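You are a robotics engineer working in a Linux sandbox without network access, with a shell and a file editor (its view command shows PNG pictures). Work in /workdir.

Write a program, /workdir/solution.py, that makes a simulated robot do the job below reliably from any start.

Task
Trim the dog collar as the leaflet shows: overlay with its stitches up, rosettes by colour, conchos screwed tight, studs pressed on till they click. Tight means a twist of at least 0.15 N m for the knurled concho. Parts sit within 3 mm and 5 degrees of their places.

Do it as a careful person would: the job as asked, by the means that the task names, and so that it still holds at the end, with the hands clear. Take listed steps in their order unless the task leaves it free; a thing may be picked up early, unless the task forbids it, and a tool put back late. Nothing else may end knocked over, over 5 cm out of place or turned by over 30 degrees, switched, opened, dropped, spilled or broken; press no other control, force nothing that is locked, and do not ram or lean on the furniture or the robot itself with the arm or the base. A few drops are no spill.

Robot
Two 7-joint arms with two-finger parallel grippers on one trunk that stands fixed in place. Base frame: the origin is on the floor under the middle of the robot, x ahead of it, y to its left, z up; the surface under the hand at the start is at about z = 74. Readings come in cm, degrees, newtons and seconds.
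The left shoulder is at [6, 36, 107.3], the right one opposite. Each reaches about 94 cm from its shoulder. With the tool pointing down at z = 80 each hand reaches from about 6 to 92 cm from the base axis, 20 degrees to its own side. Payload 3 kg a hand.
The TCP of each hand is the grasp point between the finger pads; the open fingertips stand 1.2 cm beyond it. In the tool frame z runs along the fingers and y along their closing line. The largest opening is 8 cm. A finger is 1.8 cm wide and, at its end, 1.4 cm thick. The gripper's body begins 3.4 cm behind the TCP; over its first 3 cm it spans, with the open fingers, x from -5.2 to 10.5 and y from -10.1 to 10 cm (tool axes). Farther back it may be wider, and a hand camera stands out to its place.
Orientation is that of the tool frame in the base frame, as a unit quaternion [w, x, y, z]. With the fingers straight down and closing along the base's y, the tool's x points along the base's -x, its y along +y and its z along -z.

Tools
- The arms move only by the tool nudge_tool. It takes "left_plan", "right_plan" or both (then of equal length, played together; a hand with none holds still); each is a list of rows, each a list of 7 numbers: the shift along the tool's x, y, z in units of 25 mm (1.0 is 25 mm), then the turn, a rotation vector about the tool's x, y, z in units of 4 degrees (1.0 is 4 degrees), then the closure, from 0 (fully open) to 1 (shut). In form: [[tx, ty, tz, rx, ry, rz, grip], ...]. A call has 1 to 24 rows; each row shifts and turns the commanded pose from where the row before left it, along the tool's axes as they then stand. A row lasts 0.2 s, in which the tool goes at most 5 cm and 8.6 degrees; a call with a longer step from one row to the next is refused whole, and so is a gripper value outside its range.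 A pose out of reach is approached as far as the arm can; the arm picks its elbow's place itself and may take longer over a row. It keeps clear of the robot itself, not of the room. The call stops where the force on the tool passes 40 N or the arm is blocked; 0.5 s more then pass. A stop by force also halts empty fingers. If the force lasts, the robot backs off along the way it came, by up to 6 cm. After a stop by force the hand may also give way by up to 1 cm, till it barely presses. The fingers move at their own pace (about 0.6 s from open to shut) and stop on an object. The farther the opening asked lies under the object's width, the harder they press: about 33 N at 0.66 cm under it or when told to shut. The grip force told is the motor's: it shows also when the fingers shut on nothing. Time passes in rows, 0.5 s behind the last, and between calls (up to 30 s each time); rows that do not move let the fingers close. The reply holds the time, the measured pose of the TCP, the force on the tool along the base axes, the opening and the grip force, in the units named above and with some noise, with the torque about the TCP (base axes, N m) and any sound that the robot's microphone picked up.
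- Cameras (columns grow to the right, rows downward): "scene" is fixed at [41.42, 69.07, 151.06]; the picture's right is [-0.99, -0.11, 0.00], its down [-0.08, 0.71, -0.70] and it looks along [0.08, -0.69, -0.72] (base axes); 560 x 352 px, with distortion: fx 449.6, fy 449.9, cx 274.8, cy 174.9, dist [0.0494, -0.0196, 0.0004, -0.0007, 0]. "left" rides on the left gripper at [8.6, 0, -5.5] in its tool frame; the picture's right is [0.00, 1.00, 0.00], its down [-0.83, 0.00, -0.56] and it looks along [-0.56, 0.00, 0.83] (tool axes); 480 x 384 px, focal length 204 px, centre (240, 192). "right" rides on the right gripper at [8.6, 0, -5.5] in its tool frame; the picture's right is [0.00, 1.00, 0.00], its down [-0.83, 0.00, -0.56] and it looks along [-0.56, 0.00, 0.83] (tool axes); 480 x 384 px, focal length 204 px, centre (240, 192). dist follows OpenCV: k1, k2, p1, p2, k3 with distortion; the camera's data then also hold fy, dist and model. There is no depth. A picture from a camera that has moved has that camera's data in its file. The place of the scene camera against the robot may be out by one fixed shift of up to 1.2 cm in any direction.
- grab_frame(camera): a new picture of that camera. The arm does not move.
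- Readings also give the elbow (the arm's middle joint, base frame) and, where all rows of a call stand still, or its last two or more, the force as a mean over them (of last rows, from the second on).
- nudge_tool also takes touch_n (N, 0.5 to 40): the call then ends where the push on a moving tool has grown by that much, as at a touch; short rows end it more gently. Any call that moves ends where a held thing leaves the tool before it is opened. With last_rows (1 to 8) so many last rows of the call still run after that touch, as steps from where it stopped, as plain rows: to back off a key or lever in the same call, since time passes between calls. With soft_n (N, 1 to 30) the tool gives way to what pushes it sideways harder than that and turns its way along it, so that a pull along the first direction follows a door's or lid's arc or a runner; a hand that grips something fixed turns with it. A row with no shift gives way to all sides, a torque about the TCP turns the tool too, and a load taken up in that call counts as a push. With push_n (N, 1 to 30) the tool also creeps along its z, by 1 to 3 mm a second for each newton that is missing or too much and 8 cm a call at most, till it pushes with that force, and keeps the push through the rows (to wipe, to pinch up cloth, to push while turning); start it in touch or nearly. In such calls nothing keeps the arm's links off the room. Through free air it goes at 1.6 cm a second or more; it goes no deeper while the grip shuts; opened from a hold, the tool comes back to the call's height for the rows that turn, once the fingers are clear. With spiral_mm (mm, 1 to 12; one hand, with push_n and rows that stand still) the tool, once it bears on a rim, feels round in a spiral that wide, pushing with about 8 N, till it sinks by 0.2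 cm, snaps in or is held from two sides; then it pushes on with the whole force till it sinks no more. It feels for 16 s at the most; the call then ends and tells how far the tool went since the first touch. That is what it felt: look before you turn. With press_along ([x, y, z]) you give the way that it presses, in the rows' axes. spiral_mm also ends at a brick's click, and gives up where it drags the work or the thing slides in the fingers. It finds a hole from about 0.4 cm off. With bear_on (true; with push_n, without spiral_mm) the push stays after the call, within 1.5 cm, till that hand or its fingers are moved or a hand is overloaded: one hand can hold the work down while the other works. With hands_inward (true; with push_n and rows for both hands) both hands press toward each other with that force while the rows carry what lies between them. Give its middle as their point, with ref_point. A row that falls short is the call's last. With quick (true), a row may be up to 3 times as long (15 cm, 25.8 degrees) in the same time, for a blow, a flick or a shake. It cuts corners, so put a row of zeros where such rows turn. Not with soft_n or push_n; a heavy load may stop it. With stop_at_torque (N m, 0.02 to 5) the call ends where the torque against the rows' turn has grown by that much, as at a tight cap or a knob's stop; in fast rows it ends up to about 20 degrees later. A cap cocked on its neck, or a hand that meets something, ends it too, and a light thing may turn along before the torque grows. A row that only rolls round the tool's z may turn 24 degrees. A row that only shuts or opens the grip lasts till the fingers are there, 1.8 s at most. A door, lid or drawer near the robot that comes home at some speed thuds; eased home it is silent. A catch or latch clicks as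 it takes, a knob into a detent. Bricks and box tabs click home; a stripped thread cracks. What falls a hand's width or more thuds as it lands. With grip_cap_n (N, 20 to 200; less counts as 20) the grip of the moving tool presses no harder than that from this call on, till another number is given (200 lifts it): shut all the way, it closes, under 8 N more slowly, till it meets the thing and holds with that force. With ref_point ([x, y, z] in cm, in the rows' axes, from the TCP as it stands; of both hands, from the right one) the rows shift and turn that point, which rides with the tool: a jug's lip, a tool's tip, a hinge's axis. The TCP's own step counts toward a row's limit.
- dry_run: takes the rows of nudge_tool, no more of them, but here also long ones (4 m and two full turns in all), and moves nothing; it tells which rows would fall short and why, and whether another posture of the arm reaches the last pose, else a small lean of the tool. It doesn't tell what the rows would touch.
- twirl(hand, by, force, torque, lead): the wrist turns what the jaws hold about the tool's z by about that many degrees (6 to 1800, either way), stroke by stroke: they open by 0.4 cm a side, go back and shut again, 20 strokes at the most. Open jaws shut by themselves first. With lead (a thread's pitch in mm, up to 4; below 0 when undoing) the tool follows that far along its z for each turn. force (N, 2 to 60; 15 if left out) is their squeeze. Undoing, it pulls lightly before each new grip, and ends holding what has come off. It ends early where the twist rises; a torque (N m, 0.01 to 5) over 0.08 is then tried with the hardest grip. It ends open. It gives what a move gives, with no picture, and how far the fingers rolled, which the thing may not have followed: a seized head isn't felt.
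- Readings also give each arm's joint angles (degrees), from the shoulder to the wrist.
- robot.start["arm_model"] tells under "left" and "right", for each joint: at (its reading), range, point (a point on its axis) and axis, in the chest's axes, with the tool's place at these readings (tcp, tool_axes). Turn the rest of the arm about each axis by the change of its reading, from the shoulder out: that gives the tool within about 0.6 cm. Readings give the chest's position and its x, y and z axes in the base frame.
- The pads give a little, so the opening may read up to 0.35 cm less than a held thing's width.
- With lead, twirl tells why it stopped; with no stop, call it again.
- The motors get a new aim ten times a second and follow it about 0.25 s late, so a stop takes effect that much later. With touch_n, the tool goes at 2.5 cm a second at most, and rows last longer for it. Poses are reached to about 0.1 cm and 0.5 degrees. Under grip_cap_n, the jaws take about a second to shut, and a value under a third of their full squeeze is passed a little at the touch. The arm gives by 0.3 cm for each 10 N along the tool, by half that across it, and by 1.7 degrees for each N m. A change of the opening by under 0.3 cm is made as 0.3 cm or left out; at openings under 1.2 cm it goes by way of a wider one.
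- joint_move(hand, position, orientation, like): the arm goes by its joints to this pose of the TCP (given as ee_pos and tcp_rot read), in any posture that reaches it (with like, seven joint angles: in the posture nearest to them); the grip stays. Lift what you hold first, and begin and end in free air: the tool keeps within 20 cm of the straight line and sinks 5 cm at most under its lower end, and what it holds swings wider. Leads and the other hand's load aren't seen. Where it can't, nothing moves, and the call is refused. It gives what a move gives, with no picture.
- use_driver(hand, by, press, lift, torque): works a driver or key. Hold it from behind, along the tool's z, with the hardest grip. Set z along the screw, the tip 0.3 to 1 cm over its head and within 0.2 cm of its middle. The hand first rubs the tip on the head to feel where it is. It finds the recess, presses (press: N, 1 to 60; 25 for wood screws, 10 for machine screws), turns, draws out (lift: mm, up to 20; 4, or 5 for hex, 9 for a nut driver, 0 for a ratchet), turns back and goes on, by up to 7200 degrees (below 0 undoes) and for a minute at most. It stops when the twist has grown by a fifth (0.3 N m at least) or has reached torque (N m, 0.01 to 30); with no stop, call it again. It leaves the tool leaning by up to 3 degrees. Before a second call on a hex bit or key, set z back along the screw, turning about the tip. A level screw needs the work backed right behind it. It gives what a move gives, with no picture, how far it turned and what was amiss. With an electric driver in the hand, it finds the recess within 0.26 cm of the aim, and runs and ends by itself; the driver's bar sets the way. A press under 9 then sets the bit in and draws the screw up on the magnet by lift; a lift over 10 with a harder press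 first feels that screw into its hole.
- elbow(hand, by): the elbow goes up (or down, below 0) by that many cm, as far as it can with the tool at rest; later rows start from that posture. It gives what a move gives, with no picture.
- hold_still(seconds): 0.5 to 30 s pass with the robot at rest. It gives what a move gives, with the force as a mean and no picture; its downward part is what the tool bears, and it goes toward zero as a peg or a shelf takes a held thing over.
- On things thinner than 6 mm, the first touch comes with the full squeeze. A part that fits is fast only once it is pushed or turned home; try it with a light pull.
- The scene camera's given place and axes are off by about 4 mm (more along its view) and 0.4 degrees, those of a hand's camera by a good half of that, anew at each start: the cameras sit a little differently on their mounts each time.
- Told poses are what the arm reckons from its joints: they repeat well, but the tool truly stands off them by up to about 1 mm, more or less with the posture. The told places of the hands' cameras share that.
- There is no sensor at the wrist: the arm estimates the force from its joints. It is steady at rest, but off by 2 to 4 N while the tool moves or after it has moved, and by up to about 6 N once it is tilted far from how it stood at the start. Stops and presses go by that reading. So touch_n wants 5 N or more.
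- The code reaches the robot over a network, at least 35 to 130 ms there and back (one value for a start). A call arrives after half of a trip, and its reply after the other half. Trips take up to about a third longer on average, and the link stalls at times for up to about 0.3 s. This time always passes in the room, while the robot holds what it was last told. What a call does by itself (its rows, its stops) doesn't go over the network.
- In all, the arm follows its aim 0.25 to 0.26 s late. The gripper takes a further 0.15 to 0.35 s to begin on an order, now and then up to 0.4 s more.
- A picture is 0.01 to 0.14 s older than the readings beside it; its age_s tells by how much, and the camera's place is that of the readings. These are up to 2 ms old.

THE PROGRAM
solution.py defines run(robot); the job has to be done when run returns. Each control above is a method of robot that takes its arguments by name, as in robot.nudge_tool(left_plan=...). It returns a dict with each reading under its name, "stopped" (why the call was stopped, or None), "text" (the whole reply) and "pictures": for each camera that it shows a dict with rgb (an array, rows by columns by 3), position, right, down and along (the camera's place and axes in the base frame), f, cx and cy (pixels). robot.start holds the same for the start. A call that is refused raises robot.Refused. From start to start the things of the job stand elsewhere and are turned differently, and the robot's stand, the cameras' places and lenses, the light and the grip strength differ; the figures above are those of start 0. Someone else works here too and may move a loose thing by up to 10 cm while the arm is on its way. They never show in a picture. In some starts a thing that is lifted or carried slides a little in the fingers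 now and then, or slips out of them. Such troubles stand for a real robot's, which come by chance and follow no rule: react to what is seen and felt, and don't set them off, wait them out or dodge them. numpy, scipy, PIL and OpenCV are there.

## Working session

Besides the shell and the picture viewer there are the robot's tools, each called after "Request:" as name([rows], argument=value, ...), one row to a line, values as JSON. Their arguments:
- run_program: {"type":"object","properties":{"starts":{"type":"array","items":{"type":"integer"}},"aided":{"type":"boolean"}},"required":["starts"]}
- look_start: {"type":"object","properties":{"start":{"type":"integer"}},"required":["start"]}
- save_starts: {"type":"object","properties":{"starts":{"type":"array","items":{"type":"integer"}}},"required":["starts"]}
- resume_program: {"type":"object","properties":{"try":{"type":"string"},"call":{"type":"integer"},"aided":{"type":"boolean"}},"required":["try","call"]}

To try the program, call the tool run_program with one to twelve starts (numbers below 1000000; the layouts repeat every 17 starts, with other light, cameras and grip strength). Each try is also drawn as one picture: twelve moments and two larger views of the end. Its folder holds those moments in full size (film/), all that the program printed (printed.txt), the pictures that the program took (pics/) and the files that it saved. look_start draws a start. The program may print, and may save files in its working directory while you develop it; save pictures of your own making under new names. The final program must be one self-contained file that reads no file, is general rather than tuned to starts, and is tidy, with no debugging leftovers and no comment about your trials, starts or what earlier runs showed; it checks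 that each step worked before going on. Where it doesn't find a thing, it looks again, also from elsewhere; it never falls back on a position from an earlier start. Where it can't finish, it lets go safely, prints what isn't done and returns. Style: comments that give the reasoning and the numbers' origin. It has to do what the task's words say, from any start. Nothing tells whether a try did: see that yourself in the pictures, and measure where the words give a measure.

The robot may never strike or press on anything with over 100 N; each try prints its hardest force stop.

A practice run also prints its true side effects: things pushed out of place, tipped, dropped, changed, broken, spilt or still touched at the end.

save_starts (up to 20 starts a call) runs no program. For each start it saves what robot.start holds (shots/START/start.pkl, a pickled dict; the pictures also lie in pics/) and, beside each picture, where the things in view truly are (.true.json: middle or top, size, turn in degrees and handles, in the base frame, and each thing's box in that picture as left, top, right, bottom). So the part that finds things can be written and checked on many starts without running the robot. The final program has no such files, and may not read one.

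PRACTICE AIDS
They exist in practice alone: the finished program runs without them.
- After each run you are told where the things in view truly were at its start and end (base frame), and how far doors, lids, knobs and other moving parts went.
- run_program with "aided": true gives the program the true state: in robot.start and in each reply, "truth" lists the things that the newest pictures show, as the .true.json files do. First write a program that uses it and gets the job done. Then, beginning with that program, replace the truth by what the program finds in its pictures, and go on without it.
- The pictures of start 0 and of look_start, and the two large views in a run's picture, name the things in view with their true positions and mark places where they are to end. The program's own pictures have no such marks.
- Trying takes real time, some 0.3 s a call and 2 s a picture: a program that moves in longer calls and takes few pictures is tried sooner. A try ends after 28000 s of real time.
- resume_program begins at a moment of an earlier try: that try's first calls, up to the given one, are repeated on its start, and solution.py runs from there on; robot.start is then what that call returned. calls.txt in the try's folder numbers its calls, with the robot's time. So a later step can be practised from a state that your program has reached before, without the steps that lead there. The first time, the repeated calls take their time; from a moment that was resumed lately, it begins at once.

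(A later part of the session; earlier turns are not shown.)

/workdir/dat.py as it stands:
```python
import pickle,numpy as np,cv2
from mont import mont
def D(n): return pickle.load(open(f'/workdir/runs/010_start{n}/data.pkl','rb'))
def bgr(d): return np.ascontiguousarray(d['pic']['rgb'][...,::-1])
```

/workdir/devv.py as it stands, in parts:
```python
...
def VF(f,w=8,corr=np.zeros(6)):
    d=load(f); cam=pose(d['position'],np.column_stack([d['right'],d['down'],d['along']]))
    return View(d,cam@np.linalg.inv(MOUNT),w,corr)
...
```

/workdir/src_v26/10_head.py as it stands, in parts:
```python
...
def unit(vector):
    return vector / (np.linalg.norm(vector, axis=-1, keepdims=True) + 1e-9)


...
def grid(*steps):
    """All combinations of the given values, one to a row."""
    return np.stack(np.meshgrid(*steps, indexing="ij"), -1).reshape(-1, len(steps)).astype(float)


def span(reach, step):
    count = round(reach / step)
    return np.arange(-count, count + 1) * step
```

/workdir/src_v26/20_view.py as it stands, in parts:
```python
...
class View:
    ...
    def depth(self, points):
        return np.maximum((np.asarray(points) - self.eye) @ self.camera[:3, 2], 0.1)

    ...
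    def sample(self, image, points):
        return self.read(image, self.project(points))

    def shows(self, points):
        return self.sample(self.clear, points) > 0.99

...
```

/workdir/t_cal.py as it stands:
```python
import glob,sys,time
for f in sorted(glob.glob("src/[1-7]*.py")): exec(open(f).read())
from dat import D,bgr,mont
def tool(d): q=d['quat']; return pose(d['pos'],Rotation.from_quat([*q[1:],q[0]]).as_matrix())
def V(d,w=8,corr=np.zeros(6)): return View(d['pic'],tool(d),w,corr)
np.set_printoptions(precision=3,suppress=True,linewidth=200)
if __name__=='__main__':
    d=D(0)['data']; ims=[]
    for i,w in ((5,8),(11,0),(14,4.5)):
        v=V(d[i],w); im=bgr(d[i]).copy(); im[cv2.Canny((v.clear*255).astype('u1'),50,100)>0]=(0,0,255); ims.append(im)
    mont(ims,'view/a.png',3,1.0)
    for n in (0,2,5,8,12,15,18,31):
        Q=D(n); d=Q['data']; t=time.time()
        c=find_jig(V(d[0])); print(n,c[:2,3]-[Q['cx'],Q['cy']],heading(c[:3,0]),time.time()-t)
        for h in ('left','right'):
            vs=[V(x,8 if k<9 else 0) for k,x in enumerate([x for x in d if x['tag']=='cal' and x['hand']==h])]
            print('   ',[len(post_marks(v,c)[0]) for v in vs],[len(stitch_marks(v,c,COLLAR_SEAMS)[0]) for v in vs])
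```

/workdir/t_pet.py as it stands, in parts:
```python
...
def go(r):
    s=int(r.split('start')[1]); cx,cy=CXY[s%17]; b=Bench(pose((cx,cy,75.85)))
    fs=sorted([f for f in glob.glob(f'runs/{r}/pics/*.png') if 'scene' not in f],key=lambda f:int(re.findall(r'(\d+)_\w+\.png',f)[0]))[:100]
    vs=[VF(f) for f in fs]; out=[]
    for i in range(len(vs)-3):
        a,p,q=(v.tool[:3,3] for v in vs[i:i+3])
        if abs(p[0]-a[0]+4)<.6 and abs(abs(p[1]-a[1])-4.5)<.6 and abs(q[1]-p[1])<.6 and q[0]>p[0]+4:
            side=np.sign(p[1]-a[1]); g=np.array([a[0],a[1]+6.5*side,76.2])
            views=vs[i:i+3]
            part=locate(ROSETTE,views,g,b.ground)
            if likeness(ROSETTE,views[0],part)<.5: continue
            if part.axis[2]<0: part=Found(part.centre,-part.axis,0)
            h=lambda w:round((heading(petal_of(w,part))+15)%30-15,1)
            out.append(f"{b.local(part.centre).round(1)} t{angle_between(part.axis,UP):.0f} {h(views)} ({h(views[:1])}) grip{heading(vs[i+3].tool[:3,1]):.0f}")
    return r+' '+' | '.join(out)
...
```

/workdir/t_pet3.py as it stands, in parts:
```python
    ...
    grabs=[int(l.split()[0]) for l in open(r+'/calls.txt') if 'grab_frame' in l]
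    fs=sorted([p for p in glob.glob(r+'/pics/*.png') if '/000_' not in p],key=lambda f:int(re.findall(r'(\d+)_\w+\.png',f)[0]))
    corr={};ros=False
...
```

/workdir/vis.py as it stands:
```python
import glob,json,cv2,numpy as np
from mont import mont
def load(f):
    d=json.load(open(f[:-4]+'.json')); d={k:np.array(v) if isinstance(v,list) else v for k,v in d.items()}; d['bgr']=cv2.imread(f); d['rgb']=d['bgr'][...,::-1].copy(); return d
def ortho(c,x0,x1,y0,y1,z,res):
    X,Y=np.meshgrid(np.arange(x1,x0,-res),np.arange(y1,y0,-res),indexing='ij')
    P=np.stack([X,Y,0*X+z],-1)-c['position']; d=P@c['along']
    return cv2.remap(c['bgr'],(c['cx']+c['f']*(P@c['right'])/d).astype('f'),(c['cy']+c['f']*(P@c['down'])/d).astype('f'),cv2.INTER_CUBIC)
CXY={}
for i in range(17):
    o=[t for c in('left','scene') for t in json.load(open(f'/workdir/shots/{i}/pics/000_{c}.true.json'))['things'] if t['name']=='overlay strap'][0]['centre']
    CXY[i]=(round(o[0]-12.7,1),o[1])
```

```bash
cd /workdir && cat src/70_job.py
```

```text
# ---------------------------------------------------------------- handling the loose parts
# Where to look for parts from: the TCP in the collar's frame and its height over the board.
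LOOKOUTS = {"right": (-12, -13, 18), "left": (-12, 16, 18), "far": (3, 0, 25),
            "left end": (-12, 28, 20), "right end": (-12, -28, 20), "near": (-14, 2, 24),
            "far left": (2, 22, 18), "far right": (2, -22, 18)}
SURE, FAINT = 0.35, 0.22        # likeness: parts give 0.3 to 1.9, bare ground under 0.1, clutter up to 0.3


def count_near(places, point):
    return sum(np.linalg.norm((place - point)[:2]) < 1.5 for place in places)


class Handler:
    """Knows what lies where, and gets a wanted part upright into a hand. One arm works at a time."""

    def __init__(self, robot):
        self.robot = robot
        self.arms = [Arm(robot, "left"), Arm(robot, "right")]
        self.arm = None             # the one at work; the other waits aside
        self.wanted = None          # the kind of part that is being fetched
        self.loose = []             # parts seen lying about
        self.mounted = []           # parts on the collar: lifting one could lift the collar with it
        self.caught = []            # places where a part that seemed loose hung on a post
        self.pegs = []              # that rosettes were taken from
        self.rests = None           # the pose in which the overlay was first taken
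        self.tried = []             # places where a part was to be taken
        self.mistaken = []          # places where a close look found none
        self.astray = False         # whether a part may have got onto the jig

    def use(self, arm):
        for other in self.arms:
            if other is not arm and self.arm in (None, other):
                other.park()
        self.arm = arm
        return arm

    def use_for(self, *points):
        """The arm at work, unless the other reaches these points with clearly more ease."""
        return self.use(min(self.arms, key=lambda arm: arm.strain(points) - 2 * (arm is self.arm)))

    def post(self, number, height=0.0, collar=None):
        return apply(self.arm.bench.collar if collar is None else collar, (0, number * POST_PITCH, height))

    # ------------------------------------------------------------ knowing what lies where
    def survey(self, place):
        """Look down from this place, and take over what shows in place of what was thought to lie there."""
        arm = self.arm if self.arm.stretch(place) < REACH + 4 else self.use_for(place)
        view, bench, seen = arm.look_from(place, 0), arm.bench, []

        def apart(part, place, radius):
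            return np.linalg.norm((part.centre - place)[:2]) > max(KINDS[part.kind].shape.radius, radius) + 0.4

        def rank(part):                               # a rosette's peg looks like a stud, but not the other way round
            return part.likeness + 2 * (KINDS[part.kind].shape is ROSETTE and part.likeness > 0.45)

        parts = [part for part in spot(view, bench) if part.kind != "stud" or not bench.on_jig(part.centre)]
        if self.wanted in ("concho", "stud"):         # studs only in their turn: bare tall posts are as yellow
            parts += metal_on_jig(view, bench, self.wanted)
        for part in sorted(parts, key=rank, reverse=True):
            metal = KINDS[part.kind].shape is not ROSETTE
            # The far half's rests and pegs mimic metal parts, and so do the rails between the rosettes.
            if metal and bench.local(part.centre)[0] > (RAIL_X[1] if self.astray else -RAIL_X[1]):
                part = part._replace(likeness=0.6 * part.likeness)
            # The jig's posts, eyelets and buckle pass for parts, so there it takes more, and the ends are left out.
            room, enough = ((((-5, 5), (-18, 21)), SURE) if bench.on_jig(part.centre) else
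                            (((TABLE_X, BOARD_X[1]), BOARD_Y), FAINT))
            # Mounted parts stand higher than loose ones, so they seem to lie farther along the line of sight.
            known = [view.on_level(view.project(o.place), part.centre[2]) for o in self.mounted + self.pegs * metal]
            if (part.likeness > enough and bench.within(part.centre, *room)
                    and all(apart(part, place, 0.7 if bench.on_jig(place) else 1.0) for place in known)
                    and all(apart(part, p.centre, KINDS[p.kind].shape.radius) for p in seen)):
                seen.append(part)
        around = grid((-2, 2), (-2, 2), [0])
        self.loose = seen + [old for old in self.loose if all(apart(old, new.centre, 1.1) for new in seen) and not
                             (view.shows(old.centre + around).all() and unit(old.centre - view.eye)[2] < -0.7)]

    def obstacles(self):
        parts = [Obstacle(p.centre, KINDS[p.kind].shape.radius + 0.2, p.centre[2] + 1.0) for p in self.loose
                 if p.likeness > SURE or p.likeness > FAINT and self.arm.bench.local(p.centre)[0] < 0]
        posts = [Obstacle(self.post(n), 0.3, self.post(n, SHORT_POST if n % 2 else TALL_POST)[2]) for n in range(-5, 6)]
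        return parts + posts + self.mounted + self.pegs

    def free_spots(self, near):
        """Places on the board's open near half, well away from its edges and from all parts, the best first."""
        arm, obstacles = self.arm, self.obstacles()

        def cost(spot):
            room = min(np.linalg.norm((spot - o.place)[:2]) - o.radius for o in obstacles)
            return np.linalg.norm((spot - near)[:2]) + 20 * max(5 - room, 0) + 10 * arm.strain([spot])

        return sorted((arm.bench.at(x, y) for x, y in grid(np.arange(-13.5, -7, 1.5), span(30, 1.5))), key=cost)

    def choose(self, kind, target):
        """The part of this kind to take next: an easy one first, and looking about unless one is sure."""
        def sure(part):
            return part.kind == kind and part.likeness > SURE and not count_near(self.mistaken, part.centre)

        def effort(part):
            awkward = not self.arm.bench.within(part.centre, BOARD_X, BOARD_Y, -1)
            # One that has failed waits till its neighbours are gone; not so on the jig, where it's in the way.
            failures = count_near(self.tried, part.centre) // 2 * (not self.arm.bench.on_jig(part.centre))
            failures += count_near(self.mistaken, part.centre)
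            return (np.linalg.norm(part.centre - target) + 40 * awkward + 100 * failures
                    + 1000 * max(SURE - part.likeness, 0) + 50 * (part.likeness < SURE))

        self.wanted = kind
        first = {ROSETTE: "far", CONCHO: "left", STUD: "right"}[KINDS[kind].shape]
        for lookout in sorted(LOOKOUTS, key=lambda name: name != first):
            if any(map(sure, self.loose)):
                break
            self.survey(self.arm.bench.at(*LOOKOUTS[lookout]))
        self.astray |= not any(map(sure, self.loose))
        parts = [part for part in self.loose if part.kind == kind]
        if not parts:
            raise Trouble(f"no {kind} is to be found")
        return min(parts, key=effort)

    def inspect(self, loose):
        """Look at the part from close by; its pose, and the views."""
        arm, bench, shape = self.arm, self.arm.bench, KINDS[loose.kind].shape
        self.loose = [part for part in self.loose if part is not loose]
        self.tried.append(loose.centre)
        x, y, _ = bench.local(loose.centre)

        def look(dx, dy, swing):                      # beyond x = 11 the gripper's body would near the leaflet
            place = bench.at(min(x + dx, 11), y + dy * arm.side, TRAVEL)
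            return arm.look_from(place, arm.usual_yaw() + swing * arm.side)

        # The camera stands 8.6 out from the fingers: the first view is nearly from above.
        views = [look(0, -6.5, 0), look(-4, -2, 0), look(4, -2, 0)]
        part = locate(shape, views, loose.centre, bench.ground)
        if abs(self.settled(shape, part).axis[2]) < 1 or part.axis[2] < 0 and shape is not ROSETTE:
            # Which end is which, and how far it tilts, shows only from all round.
            more = [look(0, 0, swing) for swing in (-85, 85, 150)]
            views += [view for view in more if not bench.hides(view, part.centre)]
            part = locate(shape, views, loose.centre, bench.ground)
        fixed = [o for o in self.mounted + self.pegs * (shape is not ROSETTE) if o.top + 0.25 > part.centre[2]]
        if (sorted(likeness(shape, view, part) for view in views)[-2] < FAINT
                or any(np.linalg.norm((part.centre - o.place)[:2]) < 1.0 for o in fixed)
                or not any(has_colour(view, bench, loose.kind, part.centre[None])[0] for view in views)):
            self.mistaken.append(loose.centre)
            raise Trouble(f"no loose {loose.kind} lies where one was seen")
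        return self.settled(shape, part), views

    def settled(self, shape, part):
        """The part as it has to lie: flat if nearly so, and on the ground if close to it."""
        axis = -part.axis if shape is ROSETTE and part.axis[2] < 0 else part.axis
        if abs(axis[2]) > np.cos(np.radians(LEVEL)):
            axis = UP * np.sign(axis[2])
            resting = self.arm.bench.ground(part.centre, 0) + shape.height / 2
            if abs(part.centre[2] - resting) < 0.3:
                return Found(np.append(part.centre[:2], resting), axis, part.score)
        return Found(part.centre, axis, part.score)

    # ------------------------------------------------------------ picking up and putting down
    def pick(self, loose):
        """Pick a part up; True if it is held fit to go on a post."""
        arm, shape = self.arm, KINDS[loose.kind].shape
        part, views = self.inspect(loose)
        around = [o for o in self.obstacles() if 0.5 < np.linalg.norm((o.place - part.centre)[:2]) < 16]  # not under it
        grip = next((g for g in islice(grips(arm, shape, part, around), 40) if arm.can_reach(g.tool)), None)
        if grip is None or arm.bench.on_jig(part.centre) and count_near(self.tried, part.centre) % 3 == 0:
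            self.rake(shape, part, around)
            raise Trouble(f"the fingers find no room at the {loose.kind}")
        # A last look from right above the grip, as things may be moved while the arm is on its way.
        arm.travel(raised(grip.tool, 3.6))
        arm.open(grip.opening)
        last, better = arm.look(), part
        if not arm.bench.hides(last, part.centre):
            better = self.settled(shape, refine(shape, views + [last], part, turning=abs(part.axis[2]) < 1))
            if likeness(shape, last, better, share=1) < 0.15:
                raise Trouble(f"the {loose.kind} is gone from its place")
        self.reach_down(pose(grip.tool[:3, 3] + better.centre - part.centre, grip.tool[:3, :3]), loose.kind)
        arm.grasp(loose.kind, grip.width, better.centre, better.axis)
        if arm.bench.on_jig(better.centre) and self.hangs_on_post():
            arm.let_go()
            self.caught.append(better.centre)
            raise Trouble(f"the {loose.kind} is on a post already")
        arm.lift()
        if shape is ROSETTE and better.centre[2] > arm.bench.top + 0.8 and not arm.bench.on_jig(better.centre):
            self.pegs.append(Obstacle(better.centre, 1.0, better.centre[2] + 0.6))
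        # Held deeper than this, the fingertips would meet the collar before the part is on its post.
        return angle_between(arm.held.axis, -UP) < 3 and arm.held.centre[2] > 0.5

    def hangs_on_post(self):
        """Whether the held part has caught on a post, as a concho does with its first thread.

        The collar is too light to feel. So lift by less than the rails' height, and set it back if it comes along.
        """
        arm, low = self.arm, self.arm.tool
        before = arm.look()
        for _ in range(2):                            # the first move may only take the push off
            arm.move(raised(low, 0.35), step=0.2)
        if not collar_follows(before, arm.look(), arm.bench.collar, apply(low, arm.held.centre)):
            return False
        arm.feel(raised(low, -0.1))
        return True

    def rake(self, shape, part, obstacles):
        """Move a part out of a nook where the fingers can't get at it. One on the table is too near its edge."""
        arm = self.arm
        for tool, shift in islice(strokes(arm, shape, part, obstacles), 40):
            if arm.bench.within(part.centre, BOARD_X, BOARD_Y) and arm.can_reach(tool):
                arm.travel(raised(tool, 3.2))
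                arm.shut()
                arm.move(raised(tool, 1.6), step=1)
                arm.feel(tool, step=0.15)
                arm.feel(shift @ arm.tool, force=12, step=0.25)           # the force tells if the part jams
                return

    def reach_down(self, tool, kind):
        arm = self.arm
        arm.move(raised(tool, 2.2), step=2)
        if arm.feel(raised(tool, 0.6), step=0.3) or (arm.feel(tool, step=0.2) and arm.tool[2, 3] > tool[2, 3] + 0.25):
            raise Trouble(f"the fingers met something at the {kind}")

    def resting_poses(self, near):
        """Poses that set the held part on the board, those that leave it nearest to upright first.

        The hand always leans away from the robot, where the wrist has room to bend. So a part that
        tilts away from the camera is set down with its top towards the robot, right for the next grip.
        """
        arm, held = self.arm, self.arm.held
        shape = KINDS[held.kind].shape
        lean = 0 if held.axis[1] else np.degrees(np.arctan2(held.axis[0], -held.axis[2]))     # were the hand upright
        lean += 360 * (lean < -140)
        now = np.degrees(np.arcsin(arm.tool[2, 0]))
        way, limit = (1, LEAN_UP) if lean > 0 else (-1, LEAN_DOWN)
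        yaw = arm.yaw_of(arm.tool) if abs(lean) < LEVEL else arm.usual_yaw() + 90 * way * arm.side
        outline, obstacles = hand_points(arm.held_width + 1), self.obstacles()
        for most, spot in product(range(limit, -1, -4), self.free_spots(near)[:80]):
            tool = aim(spot, yaw, now + way * turn_to_rest(way * (lean - now), most - way * now))
            tool[:3, 3] += shape.underside(tool[:3, :3] @ held.axis) * UP - tool[:3, :3] @ held.centre
            tool = raised(tool, max(spot[2] - apply(tool, outline)[:, 2].min(), 0))     # a finger may land first
            if headroom(apply(tool, outline[outline[:, 2] < -3]), arm.bench, obstacles, 0.8) > 0.05 and arm.suits(tool):
                yield tool

    def put_down(self, near):
        arm, held = self.arm, self.arm.held
        if held.kind == "overlay":
            tool = held.origin if self.rests is None else self.rests
        else:
            tool = next(filter(arm.can_reach, islice(self.resting_poses(near), 40)), held.origin)
        arm.travel(raised(tool, 1.0))
        arm.feel(raised(tool, -0.7))
        arm.open(arm.held_width + 0.9)
        if held.kind != "overlay":
            self.loose.append(Loose(held.kind, apply(arm.tool, held.centre), 2.0))
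        arm.play(arm.still(3))
        arm.move(raised(arm.tool, 2.0), step=0.6)

    def fetch(self, kind, target):
        """Get an upright part of this kind into the hand of an arm that reaches the target."""
        for _ in range(6):
            loose = self.choose(kind, target)
            both = min(max(arm.stretch(loose.centre), arm.stretch(target)) for arm in self.arms) <= REACH
            arm = self.use_for(loose.centre, target) if both else self.use_for(loose.centre)
            ready = self.pick(loose)
            if ready and arm.stretch(target) <= REACH + 1:
                return
            self.put_down(arm.bench.at(-11, 0) if ready else loose.centre)
        raise Trouble(f"the {kind} won't stand upright")

    def clear_hand(self):
        """Set down what the hand still holds, and take the hand up."""
        arm = self.arm
        if arm.held:
            arm.lift()
            self.put_down(arm.tool[:3, 3])
        arm.let_go()
        arm.move(raised(arm.tool, 2), step=1)
        arm.straighten()
```

```bash
cd /workdir && cat src/75_job.py src/80_run.py
```

```text
# ---------------------------------------------------------------- the job
# For each part: its seat's height over the collar; how far it drops over its post's tip (a rosette right
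# down, the others till thread or catch begins); the most it may then stand over its seat; and the likeness
# halfway between what pictures give with the part on the post and without it.
Mount = namedtuple("Mount", "seat drop gap likeness")
MOUNTS = {ROSETTE: Mount(OVERLAY_SIZE[2], TALL_POST - OVERLAY_SIZE[2] - 0.1, 0.3, 0.5),
          CONCHO: Mount(OVERLAY_SIZE[2] + ROSETTE.height, 0.3, 0.6, 0.29),
          STUD: Mount(OVERLAY_SIZE[2], 0.4, 0.45, 0.52)}
THREAD_TURN, THREAD_LEAD = 1440, 0.7          # degrees till a concho is home, and mm a turn


class Job(Handler):
    def __init__(self, robot):
        super().__init__(robot)
        self.colours = None
        self.collar = None          # its frame as last seen from the post in hand
        self.lowered = None         # the kind and post of a part that may already be on

    # ------------------------------------------------------------ getting ready
    def prepare(self):
        arm = self.use(self.arms[0])
        for place in ((48, 0, 102), (42, 8, 106), (56, -6, 106)):
            collar = find_jig(arm.look_from(np.array(place), 0))
            if collar is not None:
                break
        else:
            raise Stuck("the collar's jig isn't to be seen")
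        for arm in self.arms:
            arm.bench = Bench(collar)
        for arm, lookouts in zip(self.arms, (("far", "left"), ("right",))):
            self.use(arm)
            for name in lookouts:
                self.survey(arm.bench.at(*LOOKOUTS[name]))
            self.attempt(self.calibrate, arm)
        self.read_colours()

    def calibrate(self, arm):
        """Touch the board for its height, then see the collar from all round."""
        self.use(arm)
        spot, yaw = self.free_spots(arm.bench.at(-8, 0))[0], arm.usual_yaw()
        arm.travel(aim(spot + TRAVEL * UP, yaw))
        arm.shut()
        touch = aim(spot + FINGERTIP * UP, yaw)
        arm.move(raised(touch, 2.2), step=2)
        if arm.feel(raised(touch, 0.8), step=0.3) or not arm.feel(raised(touch, -1.0)):     # any higher, it's a part
            raise Trouble("the board wasn't felt where it was seen")
        bench = Bench(raised(arm.bench.collar, arm.tool[2, 3] - FINGERTIP - arm.bench.top))
        arm.travel(aim(bench.at(0, 0, TRAVEL), yaw))
        views = [arm.look()]
        # Turning shows where the camera sits on the hand; two heights show which way it looks.
        views += [arm.look_from(bench.at(0, y * arm.side, height), yaw + swing * arm.side) for y, height, swing in
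                  ((2, 8.5, 90), (2, 8.5, 45), (2, 8.5, 0), (2, 8.5, -45), (2, 8.5, -90), (6, TRAVEL, 0))]
        result = calibrate(views, bench.collar)
        if result is None:
            raise Trouble(f"the {arm.name} camera's views of the collar don't agree")
        arm.correction, arm.bench = result[0], Bench(result[1])
        arm.middle += finger_middle(views[0])

    def read_colours(self):
        """Read the leaflet, pitched so that it shows above the fingers.

        It takes two like readings that name just the rosettes that were seen, or four that don't.
        """
        arm, votes = self.arm, Counter()
        lying = sorted(part.kind for part in self.loose if KINDS[part.kind].shape is ROSETTE and part.likeness > SURE)
        for (x, height), y in product(((0, 24), (2, 21), (-3, 26)), (0, -5, 5)):
            self.colours = read_leaflet(arm.look_from(arm.bench.at(x, y, height), 0, -35), arm.bench)
            if self.colours:
                votes[self.colours] += 1 + (sorted(self.colours) == lying)
                if votes[self.colours] >= 4:
                    return
        raise Stuck("the leaflet can't be read")

    # ------------------------------------------------------------ over the posts
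    def see_collar(self):
        """Measure the collar from where the hand is, so that the arm's errors there cancel."""
        arm, here = self.arm, self.arm.tool
        self.collar = track_seams(arm.look(), arm.bench.collar, COLLAR_SEAMS)
        for change in ((-3, 0, -1, 0, 0, 0), (0, 0, -2, 0, 0, 30), (0, 0, -2, 0, 0, -30)):
            if self.collar is None:
                arm.move(moved(here, change), step=1.5)
                self.collar = track_seams(arm.look(), arm.bench.collar, COLLAR_SEAMS)
                arm.move(here, step=1.5)
        if self.collar is None:
            raise Stuck("the collar is no longer in its place")

    def thread_on(self, first_touch, depth):
        """Lower the held part from where it meets a post's tip; True if it sank about this deep."""
        arm = self.arm

        def sunk():
            return first_touch[2, 3] - arm.tool[2, 3]

        arm.close_in(first_touch, 0.3)
        arm.feel(raised(first_touch, -depth - 0.15))
        if -0.35 < sunk() < depth - 0.13:             # any higher, it stands on something other than the tip
            arm.play(arm.still(3), push_n=8, spiral_mm=4)
        return sunk() > max(depth - 0.2, depth / 2)   # the part's height in the fingers is known to 0.15

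    def over(self, post, height):
        return aim(self.post(post, height, self.collar), self.arm.usual_yaw(self.collar))

    def gap_under(self, shape, post):
        """Rise and look how far the part stands over its seat, to about a mm; None if it isn't on the post."""
        arm, mount = self.arm, MOUNTS[shape]
        centre = self.post(post, mount.seat + shape.height / 2, self.collar)
        arm.lift()
        for swing in (0, 45, -45):                    # from some sides a shiny wall only mirrors its ground
            arm.travel(self.over(post, mount.seat + shape.height + 3.6) @ pose((0, 0, 0), turn(swing * UP)))
            view = arm.look()
            shifts = grid([0], span(0.12, 0.03), span(0.9, 0.02)) @ arm.tool[:3, :3].T
            seen = best_shift(shape, [view], centre, UP, shifts, 0.7)
            gap = (seen.centre - centre)[2]
            if likeness(shape, view, seen, share=1) > mount.likeness and -0.35 < gap < mount.gap:
                return gap
        return None

    # ------------------------------------------------------------ the overlay
    def take_overlay(self):
        """Pick the overlay up by its middle."""
        for x, y in ((4, 0), (0, 6), (0, -6), (-8, 0), (-14, 0)):
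            rough = find_overlay(self.arm.look_from(self.arm.bench.at(x, y, 25), 0), self.arm.bench)
            if rough is not None:
                break
        else:
            raise Trouble("the overlay isn't to be seen")
        arm = self.use_for(rough[:3, 3], self.post(0))
        bench, strap = arm.bench, rough
        arm.travel(aim(bench.at(0, 0, TRAVEL), arm.usual_yaw()))          # the overlay will hide the collar here
        self.see_collar()
        again = count_near(self.tried, rough[:3, 3])                      # an earlier look found it at the same place
        self.tried.append(rough[:3, 3])
        # The leaflet leans over the board's far edge, within the gripper's half width of the overlay.
        # So the hand stays back, opened wide, and its far finger draws the overlay along the rests.
        x, y, _ = bench.local(rough[:3, 3])
        back = np.clip(x - 11.5, 0, 1.5)
        along = POST_PITCH / 2 - y % POST_PITCH if abs(x) < 4.5 else 0    # by the collar, the fingers go between posts
        arm.open(OVERLAY_SIZE[0] + 1.0 + 2 * back)

        def grip_on(frame):
            return aim(apply(frame, (-back, along, FINGERTIP - OVERLAY_SIZE[2] - 0.15)), arm.usual_yaw(frame))

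        for height in (5, 4):
            arm.travel(raised(grip_on(strap), height))
            view = arm.look()
            strap = track_overlay(view, strap)
            if strap is None:
                if again:
                    self.grope_for_overlay(grip_on(rough))
                raise Trouble("the overlay doesn't lie flat where it was seen")
        if not again and end_step(view, strap) < 0.15:                    # a true end gives over 0.3, else under 0.05
            raise Trouble("the overlay has been moved")
        grip = grip_on(strap)
        grip[2, 3] = max(grip[2, 3], self.floors_under(grip).max() + FINGERTIP + 0.06)
        self.reach_down(grip, "overlay")
        arm.open(OVERLAY_SIZE[0] + 0.5)
        arm.grasp("overlay", OVERLAY_SIZE[0], strap[:3, 3], UP)
        arm.lift()
        if self.rests is None:
            self.rests = arm.held.origin

    def floors_under(self, grip):
        """The height of board or bare jig under each finger's way to the overlay's edge."""
        bench = self.arm.bench
        return bench.top + COLLAR_THICK * bench.within(apply(grip, grid([0], (-2.2, 2.2), [0])), *JIG, 0.9)

    def grope_for_overlay(self, grip):
        """A leaning overlay can't be measured. Take it as low as each finger gets, to lay it on its rests again."""
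        arm, floors = self.arm, self.floors_under(grip)
        opening = OVERLAY_SIZE[0] + 1.6
        grip = moved(grip, (0, 0, 0, np.degrees((floors[0] - floors[1]) / opening), 0, 0))
        grip[2, 3] = floors.mean() + FINGERTIP + 0.15
        arm.open(opening)
        arm.move(raised(grip, 3), step=2)
        if arm.feel(grip, step=0.25):
            arm.move(raised(arm.tool, 0.25))
        arm.grasp("overlay", OVERLAY_SIZE[0] - 0.1, arm.tool[:3, 3], UP)  # it is narrower for its lean

    def mount_overlay(self):
        self.take_overlay()
        arm, seat = self.arm, raised(self.collar, OVERLAY_SIZE[2])
        # A third of a degree uses up the holes' play at the outer posts, so the later tries feel for it.
        for twist in (0, 0, 0.3, -0.3):
            arm.travel(aim(arm.bench.at(0, 0, TRAVEL), arm.usual_yaw()))
            strap = track_overlay(arm.look(), pose(apply(arm.tool, arm.held.centre), seat[:3, :3]))
            if strap is None:
                raise Trouble("the overlay has shifted in the fingers")
            tool = moved(seat, (0, 0, 0, 0, 0, twist)) @ np.linalg.inv(strap) @ arm.tool
            if self.thread_on(raised(tool, TALL_POST), TALL_POST - 0.25):     # then the fingertips meet the collar
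                break
        else:
            raise Trouble("the overlay doesn't go over the posts")
        arm.open(OVERLAY_SIZE[0] + 0.9)
        arm.move(raised(arm.tool, 4.5), step=1.5)
        strap = track_seams(arm.look(), seat, OVERLAY_SEAMS)
        if strap is None or np.linalg.norm((strap - seat)[:3, 3]) > 0.25:
            raise Trouble("the overlay doesn't lie flat on the collar")

    # ------------------------------------------------------------ rosettes, conchos and studs
    def mount(self, kind, post):
        """Bring a part onto its post, unless an earlier attempt has left one there, and fasten it."""
        shape = KINDS[kind].shape
        if not self.already_on(kind, post):
            self.set_on(kind, post)
        if shape is ROSETTE:
            self.square_up(post)
        centre = self.post(post, MOUNTS[shape].seat + shape.height / 2)
        self.mounted.append(Obstacle(centre, shape.radius, centre[2] + shape.height / 2))
        self.loose = [part for part in self.loose if np.linalg.norm((part.centre - centre)[:2]) > 0.9]
        if shape is CONCHO:
            self.tighten(post)
        if shape is STUD:
            self.press(post)

    def hover(self, post, height, offset=np.eye(4)):
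        self.collar = self.arm.bench.collar
        self.arm.travel(self.over(post, height) @ offset)
        self.see_collar()

    def already_on(self, kind, post):
        caught = kind == "concho" and count_near(self.caught, self.post(post))
        if not caught and self.lowered != (kind, post):
            return False
        self.use_for(self.post(post)).open(8)
        self.hover(post, TRAVEL)
        return caught or self.gap_under(KINDS[kind].shape, post) is not None

    def set_on(self, kind, post):
        """Fetch a part, drop it over its post and see that it sits there."""
        self.fetch(kind, self.post(post))
        arm, shape = self.arm, KINDS[kind].shape
        tip, offset = (SHORT_POST if post % 2 else TALL_POST) + shape.height / 2, pose(-arm.held.centre)
        self.lowered = kind, post                     # even one that slips on the way may land on its post
        for each in self.arms:
            each.clicked = False
        self.hover(post, tip + 2.0, offset)
        sank = self.thread_on(self.over(post, tip) @ offset, MOUNTS[shape].drop)
        # A part that has slid in the fingers is on its post sooner than reckoned; the spiral then feels it held.
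        if not (sank or arm.clicked or "held from two sides" in arm.reply["text"] or self.hangs_on_post()):
            raise Trouble(f"the {kind} doesn't go on its post")
        arm.open(2 * shape.radius + 0.9)
        if self.gap_under(shape, post) is None and not arm.clicked:
            raise Trouble(f"the {kind} doesn't sit on its post")

    def square_up(self, post):
        """A rosette may have turned on its way. Turn it back on its post, till two petals point across the collar."""
        arm, seat = self.arm, MOUNTS[ROSETTE].seat
        centre, yaw = self.post(post, seat + ROSETTE.height / 2, self.collar), arm.usual_yaw(self.collar)
        for _ in range(4):
            arm.travel(self.over(post, seat + ROSETTE.height + 3.6))
            off = off_square(arm.look(), centre, yaw)
            if abs(off) < 3:                          # with the measure's error, that is within the 5 degrees allowed
                return
            arm.open(2 * ROSETTE.radius + 0.9)
            self.reach_down(aim(self.post(post, seat + FINGERTIP + 0.05, self.collar), yaw + off), "rosette")
            arm.shut()
            arm.move(aim(arm.tool[:3, 3], yaw))
            arm.open(2 * ROSETTE.radius + 0.9)
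            arm.lift()
        print("A rosette sits on its post, but its petals may not lie square.")

    def vacant(self, kind):
        """The fingers have the last word: where they find no part, the next attempt fetches one."""
        self.lowered, self.astray = None, True
        self.mounted.pop()
        return Trouble(f"the fingers find no {kind} on the post")

    def tighten(self, post):
        """Screw a concho home. The fingertips stay 2.5 mm over the short posts, which their circle crosses."""
        arm, turned = self.arm, 0
        grip = self.over(post, SHORT_POST + FINGERTIP + 0.25)
        arm.travel(raised(grip, 2.2))
        # A third over the 0.15 N m asked, as the wrist only estimates it; less if the pads slip before that.
        for torque in [0.2] * 6 + [0.17]:
            # The hand creeps up by as much as 0.6 mm a stroke, so it's set anew after every three.
            arm.open(2 * CONCHO.radius + 0.9)
            self.reach_down(grip, "concho")
            arm.shut()
            if arm.reading("grip_width") < CONCHO.radius:
                raise self.vacant("concho")
            arm.reply = self.robot.twirl(hand=arm.name, by=450, force=15, torque=torque, lead=THREAD_LEAD)
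            turned += arm.reply.get("fingers rolled", 0)
            if "rose to the torque" in arm.reply["text"]:
                break
        else:
            raise Trouble("the concho doesn't come tight")
        arm.open(2 * CONCHO.radius + 0.9)
        # A concho that has caught askew binds early and high. Home, it stands 3 mm lower than loose.
        gap = self.gap_under(CONCHO, post)
        if turned < THREAD_TURN - 90 and (gap is None or gap > 0.2):
            raise Trouble("the concho isn't down on its rosette")

    def press(self, post):
        """Press a stud home with the shut fingertips; a grip on its smooth wall can slip before the click."""
        arm = self.arm
        if any(each.clicked for each in self.arms):
            return
        top = self.over(post, MOUNTS[STUD].seat + STUD.height + FINGERTIP)
        arm.travel(raised(top, 2.4))
        arm.shut()
        arm.move(raised(top, 0.8), step=1)
        touched = arm.feel(raised(top, -0.5)) or arm.tool[2, 3] > top[2, 3] - 0.35
        # The arm gives 0.3 cm for 10 N, so each row adds about 6 N. The studs click at about 20 N.
        for _ in range(8):
            if touched and not arm.clicked and arm.reading("force")[2] < 30:
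                arm.play([[0, 0, 0.08, 0, 0, 0, arm.closure]])
        arm.move(raised(top, 1.0), step=1)
        if not arm.clicked:
            raise self.vacant("stud")

    # ------------------------------------------------------------ the whole
    def attempt(self, step, *arguments):
        """Do a step; after a mishap clear the hand, look where things now lie, and do it again."""
        for repeat in range(14):
            try:
                if repeat:
                    place = self.arm.tool[:3, 3]
                    self.clear_hand()
                    self.survey(np.append(place[:2] - (3, 0), self.arm.bench.top + 19))
                return step(*arguments)
            except Trouble as trouble:
                reason = str(trouble)
                self.astray |= self.lowered == arguments                  # it happened on the way to the post
                print(f"Once more: {reason}.")
        raise Stuck(reason)

    def lay_overlay(self):
        self.attempt(self.mount_overlay)

    def set_rosettes(self):
        for post, kind in zip(TALL_POSTS[::-1], self.colours):
            self.attempt(self.mount, kind, post)

    def screw_conchos(self):
        for post in TALL_POSTS:
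            self.attempt(self.mount, "concho", post)

    def press_studs(self):
        for post in SHORT_POSTS:
            self.attempt(self.mount, "stud", post)

    def withdraw(self):
        """Leave nothing in the hand, and the hand clear of the work. What can't be set down is let go of."""
        arm = self.arm or self.arms[0]
        for step in [self.clear_hand] * bool(arm.held) + [arm.let_go, arm.rise]:
            try:
                step()
            except (Trouble, self.robot.Refused) as trouble:
                print(f"While withdrawing: {trouble}.")


def run(robot):
    job = Job(robot)
    stages = [("reading the leaflet", job.prepare), ("the overlay", job.lay_overlay),
              ("the rosettes", job.set_rosettes), ("the conchos", job.screw_conchos), ("the studs", job.press_studs)]
    try:
        while stages:
            stages[0][1]()
            stages.pop(0)
        print("The collar is trimmed.")
    except (Stuck, Trouble, robot.Refused) as reason:
        print(f"Not finished: {', '.join(name for name, _ in stages)}. The reason: {reason}.")
    job.withdraw()
```

View /workdir/view/a.png

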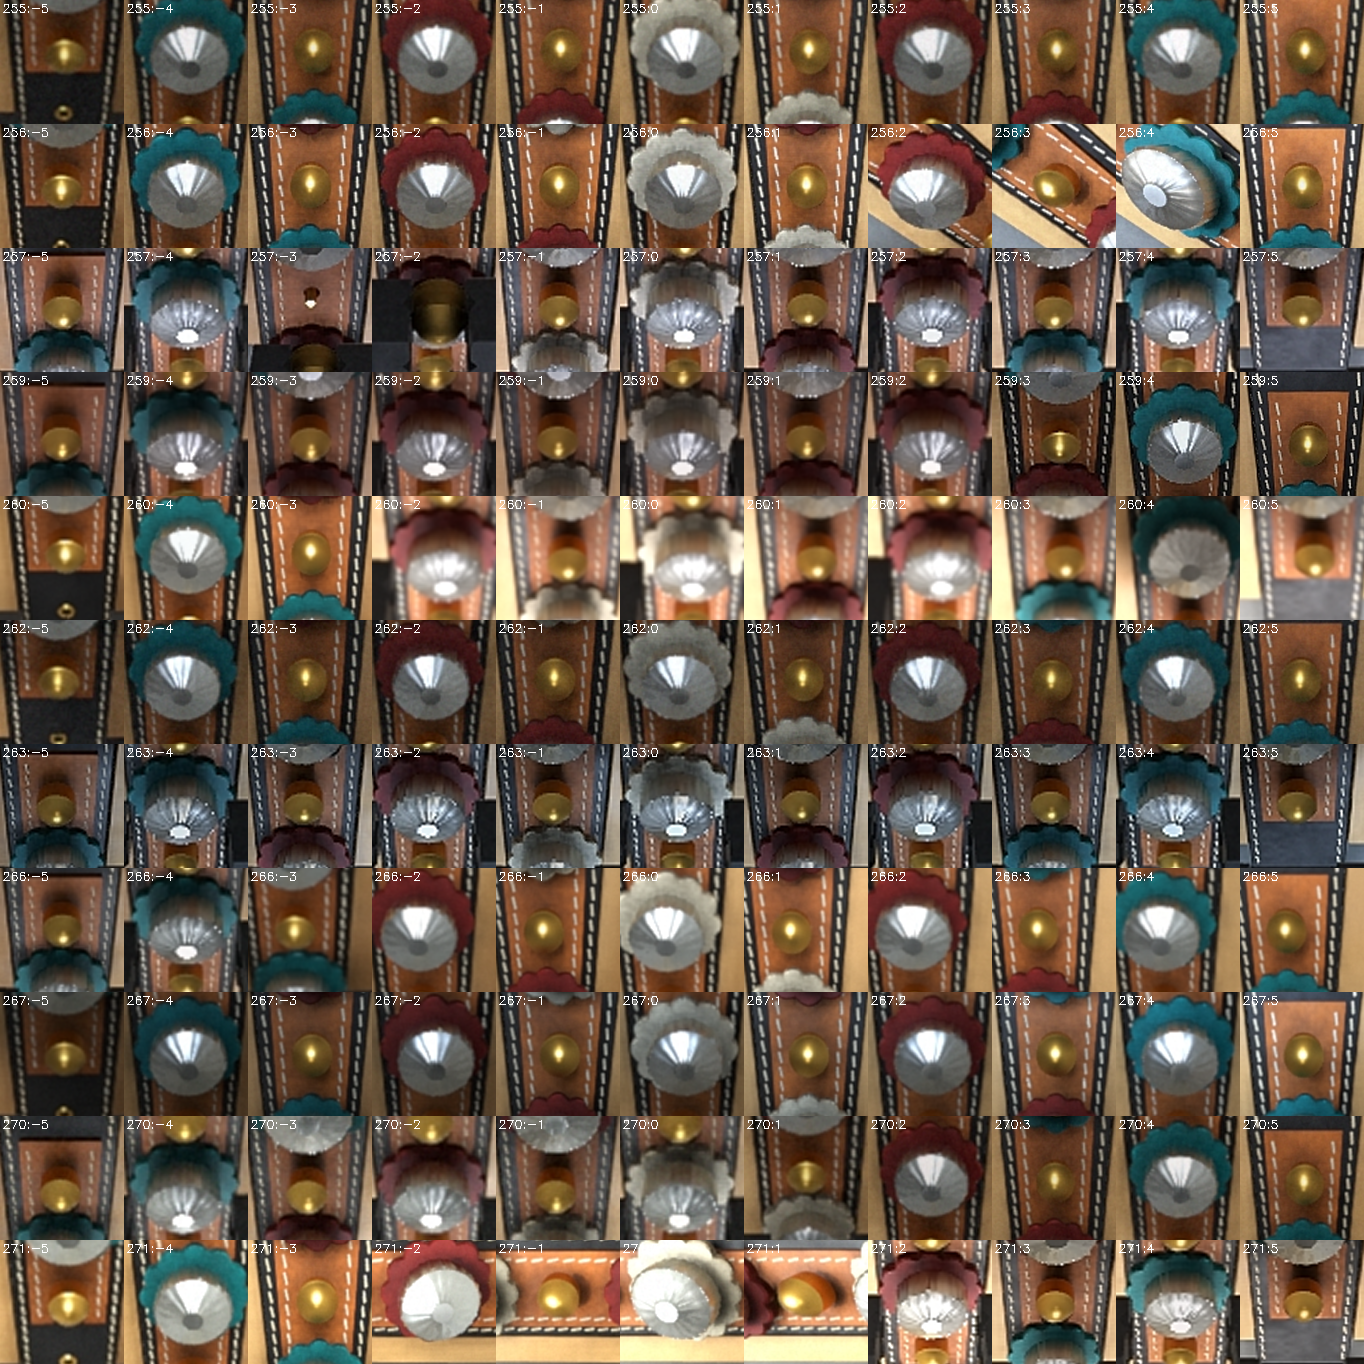

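```bash
cd /workdir && cat devv.py | head -60; ls runs/034_start257 | head -20; ls runs/034_start257/pics | wc -l; cat runs/034_start257/printed.txt | head -30; head -5 runs/034_start257/calls.txt; ls *.py
```

```text
from t_cal import *
import json
from vis import load,CXY
MOUNT=pose([8.6,0,-5.5],np.column_stack([[0,1,0],[-.8269,0,-.5624],[-.5624,0,.8269]]))
def VF(f,w=8,corr=np.zeros(6)):
    d=load(f); cam=pose(d['position'],np.column_stack([d['right'],d['down'],d['along']]))
    return View(d,cam@np.linalg.inv(MOUNT),w,corr)
def TRUE(i):
    T={}
    for f in glob.glob(f'shots/{i}/pics/*.true.json'):
        for t in json.load(open(f))['things']: T[t['name'],tuple(t['centre'])]=t
    return list(T.values())
calls.txt
film
film.png
pics
printed.txt
solution.py
288
The collar is trimmed.
1 1.3 s nudge_tool
2 3.1 s nudge_tool
3 5.5 s nudge_tool
4 7.0 s nudge_tool
5 7.1 s grab_frame
base0.py
dat.py
dev_log.py
dev_tail.py
devv.py
ed.py
exp1.py
mont.py
q1.py
rd.py
solution.py
t_b.py
t_cal.py
t_e.py
t_end.py
t_f.py
t_g.py
t_h.py
t_h2.py
t_j.py
t_k.py
t_k2.py
t_l.py
t_m.py
t_o.py
t_o2.py
t_p.py
t_pet.py
t_pet2.py
t_pet3.py
t_q.py
t_r.py
t_s.py
t_u.py
t_u2.py
t_v.py
t_w.py
t_x.py
t_y.py
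t_z.py
vis.py
x_c.py
x_look.py
x_ov.py
x_print.py
x_reach.py
x_ro.py
x_sq.py
xa.py
xb.py
xd.py
xs.py
xs2.py
```

```bash
cd /workdir && cat t_pet3.py; cat t_cal.py | head -20; cat > t_mid.py <<'E'
# every close picture of a rosette's post in a run: petal phase through time
from devv import *
import re
r=sys.argv[1]; n=int(sys.argv[2]) if len(sys.argv)>2 else 0
s=int(r.split('start')[1]); cx,cy=CXY[s%17]
fs=sorted([f for f in glob.glob(f'runs/{r}/pics/*.png') if 'scene' not in f],key=lambda f:int(re.findall(r'(\d+)_\w+\.png',f)[0]))
c=np.array([cx,cy+3.2*n,76.4]); ims=[]
for f in fs:
    v=VF(f,2.5)
    if v.depth(c)<17 and v.shows(c+grid((-1.5,0,1.5),(-1.5,0,1.5),(0,))).all() and unit(c-v.eye)[2]<-0.55:
        pts=c+grid(span(2.4,0.03)[::-1],span(2.4,0.03)[::-1],[0.15])
        im=v.sample(v.rgb,pts).reshape(161,161,3)[...,::-1].astype('u1').copy()
        cv2.putText(im,os.path.basename(f)[:-4],(2,12),0,.4,(255,255,255))
        ims.append(im)
print(len(ims))
while len(ims)%9: ims.append(0*ims[0])
cv2.imwrite('view/a.png',np.vstack([np.hstack(ims[i:i+9]) for i in range(0,len(ims),9)]))
E
sed -i '1a import os' t_mid.py; timeout 300 python3 t_mid.py 034_start257 0
```

```text
# petal phase of the rosette on its post, in the view that checks its seat
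from devv import *
import re
E=[]
for f in sorted(glob.glob('runs/0[123]*/log.txt')):
    r=f[:-8]
    if int(r[5:8])<17: continue
    grabs=[int(l.split()[0]) for l in open(r+'/calls.txt') if 'grab_frame' in l]
    fs=sorted([p for p in glob.glob(r+'/pics/*.png') if '/000_' not in p],key=lambda f:int(re.findall(r'(\d+)_\w+\.png',f)[0]))
    corr={};ros=False
    for l in open(f):
        arr=lambda s:np.array(s.split(),float)
        if ' cal [' in l: corr[l.split()[3]]=arr(re.findall(r'\[(.*?)\]',l)[0]),float(l.split('mid ')[1].split()[0])
        if ' thread ' in l: ros='of 0.95' in l
        if ' sat ' in l and ros and 'yaw' in l and ' le' in l.split('TRUE')[1] and 'None' not in l:
            n=int(l.split()[0][1:]); k=max(i for i,g in enumerate(grabs) if g<=n); co,mid=corr[l.split()[3]]
            v=VF(fs[k],4.4,co); tool=v.tool@pose((0,mid,0))
            c=tool[:3,3]-(3.6+0.2)*UP
            p0=Found(c,UP,0); p1=best_shift(ROSETTE,[v],c,UP,grid(span(0.2,0.03),span(0.2,0.03),[0]),0.7)
            true=(float(l.split('yaw')[-1])+15)%30-15
            got=[off_square(petal_of([v],p),0) for p in (p0,p1)]
            e=[(g-true+15)%30-15 for g in got]; E.append(e)
            if abs(e[0])>2.5 or abs(e[1])>2.5 or abs(true)>3: print(fs[k][5:],'true %.0f got %.1f %.1f'%(true,*got),l.split('TRUE')[1].strip())
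E=np.array(E); print(len(E),E.mean(0),E.std(0),np.percentile(abs(E),[50,90,95,99],axis=0))
import glob,sys,time
for f in sorted(glob.glob("src/[1-7]*.py")): exec(open(f).read())
from dat import D,bgr,mont
def tool(d): q=d['quat']; return pose(d['pos'],Rotation.from_quat([*q[1:],q[0]]).as_matrix())
def V(d,w=8,corr=np.zeros(6)): return View(d['pic'],tool(d),w,corr)
np.set_printoptions(precision=3,suppress=True,linewidth=200)
if __name__=='__main__':
    d=D(0)['data']; ims=[]
    for i,w in ((5,8),(11,0),(14,4.5)):
        v=V(d[i],w); im=bgr(d[i]).copy(); im[cv2.Canny((v.clear*255).astype('u1'),50,100)>0]=(0,0,255); ims.append(im)
    mont(ims,'view/a.png',3,1.0)
    for n in (0,2,5,8,12,15,18,31):
        Q=D(n); d=Q['data']; t=time.time()
        c=find_jig(V(d[0])); print(n,c[:2,3]-[Q['cx'],Q['cy']],heading(c[:3,0]),time.time()-t)
        for h in ('left','right'):
            vs=[V(x,8 if k<9 else 0) for k,x in enumerate([x for x in d if x['tag']=='cal' and x['hand']==h])]
            print('   ',[len(post_marks(v,c)[0]) for v in vs],[len(stitch_marks(v,c,COLLAR_SEAMS)[0]) for v in vs])
33
```

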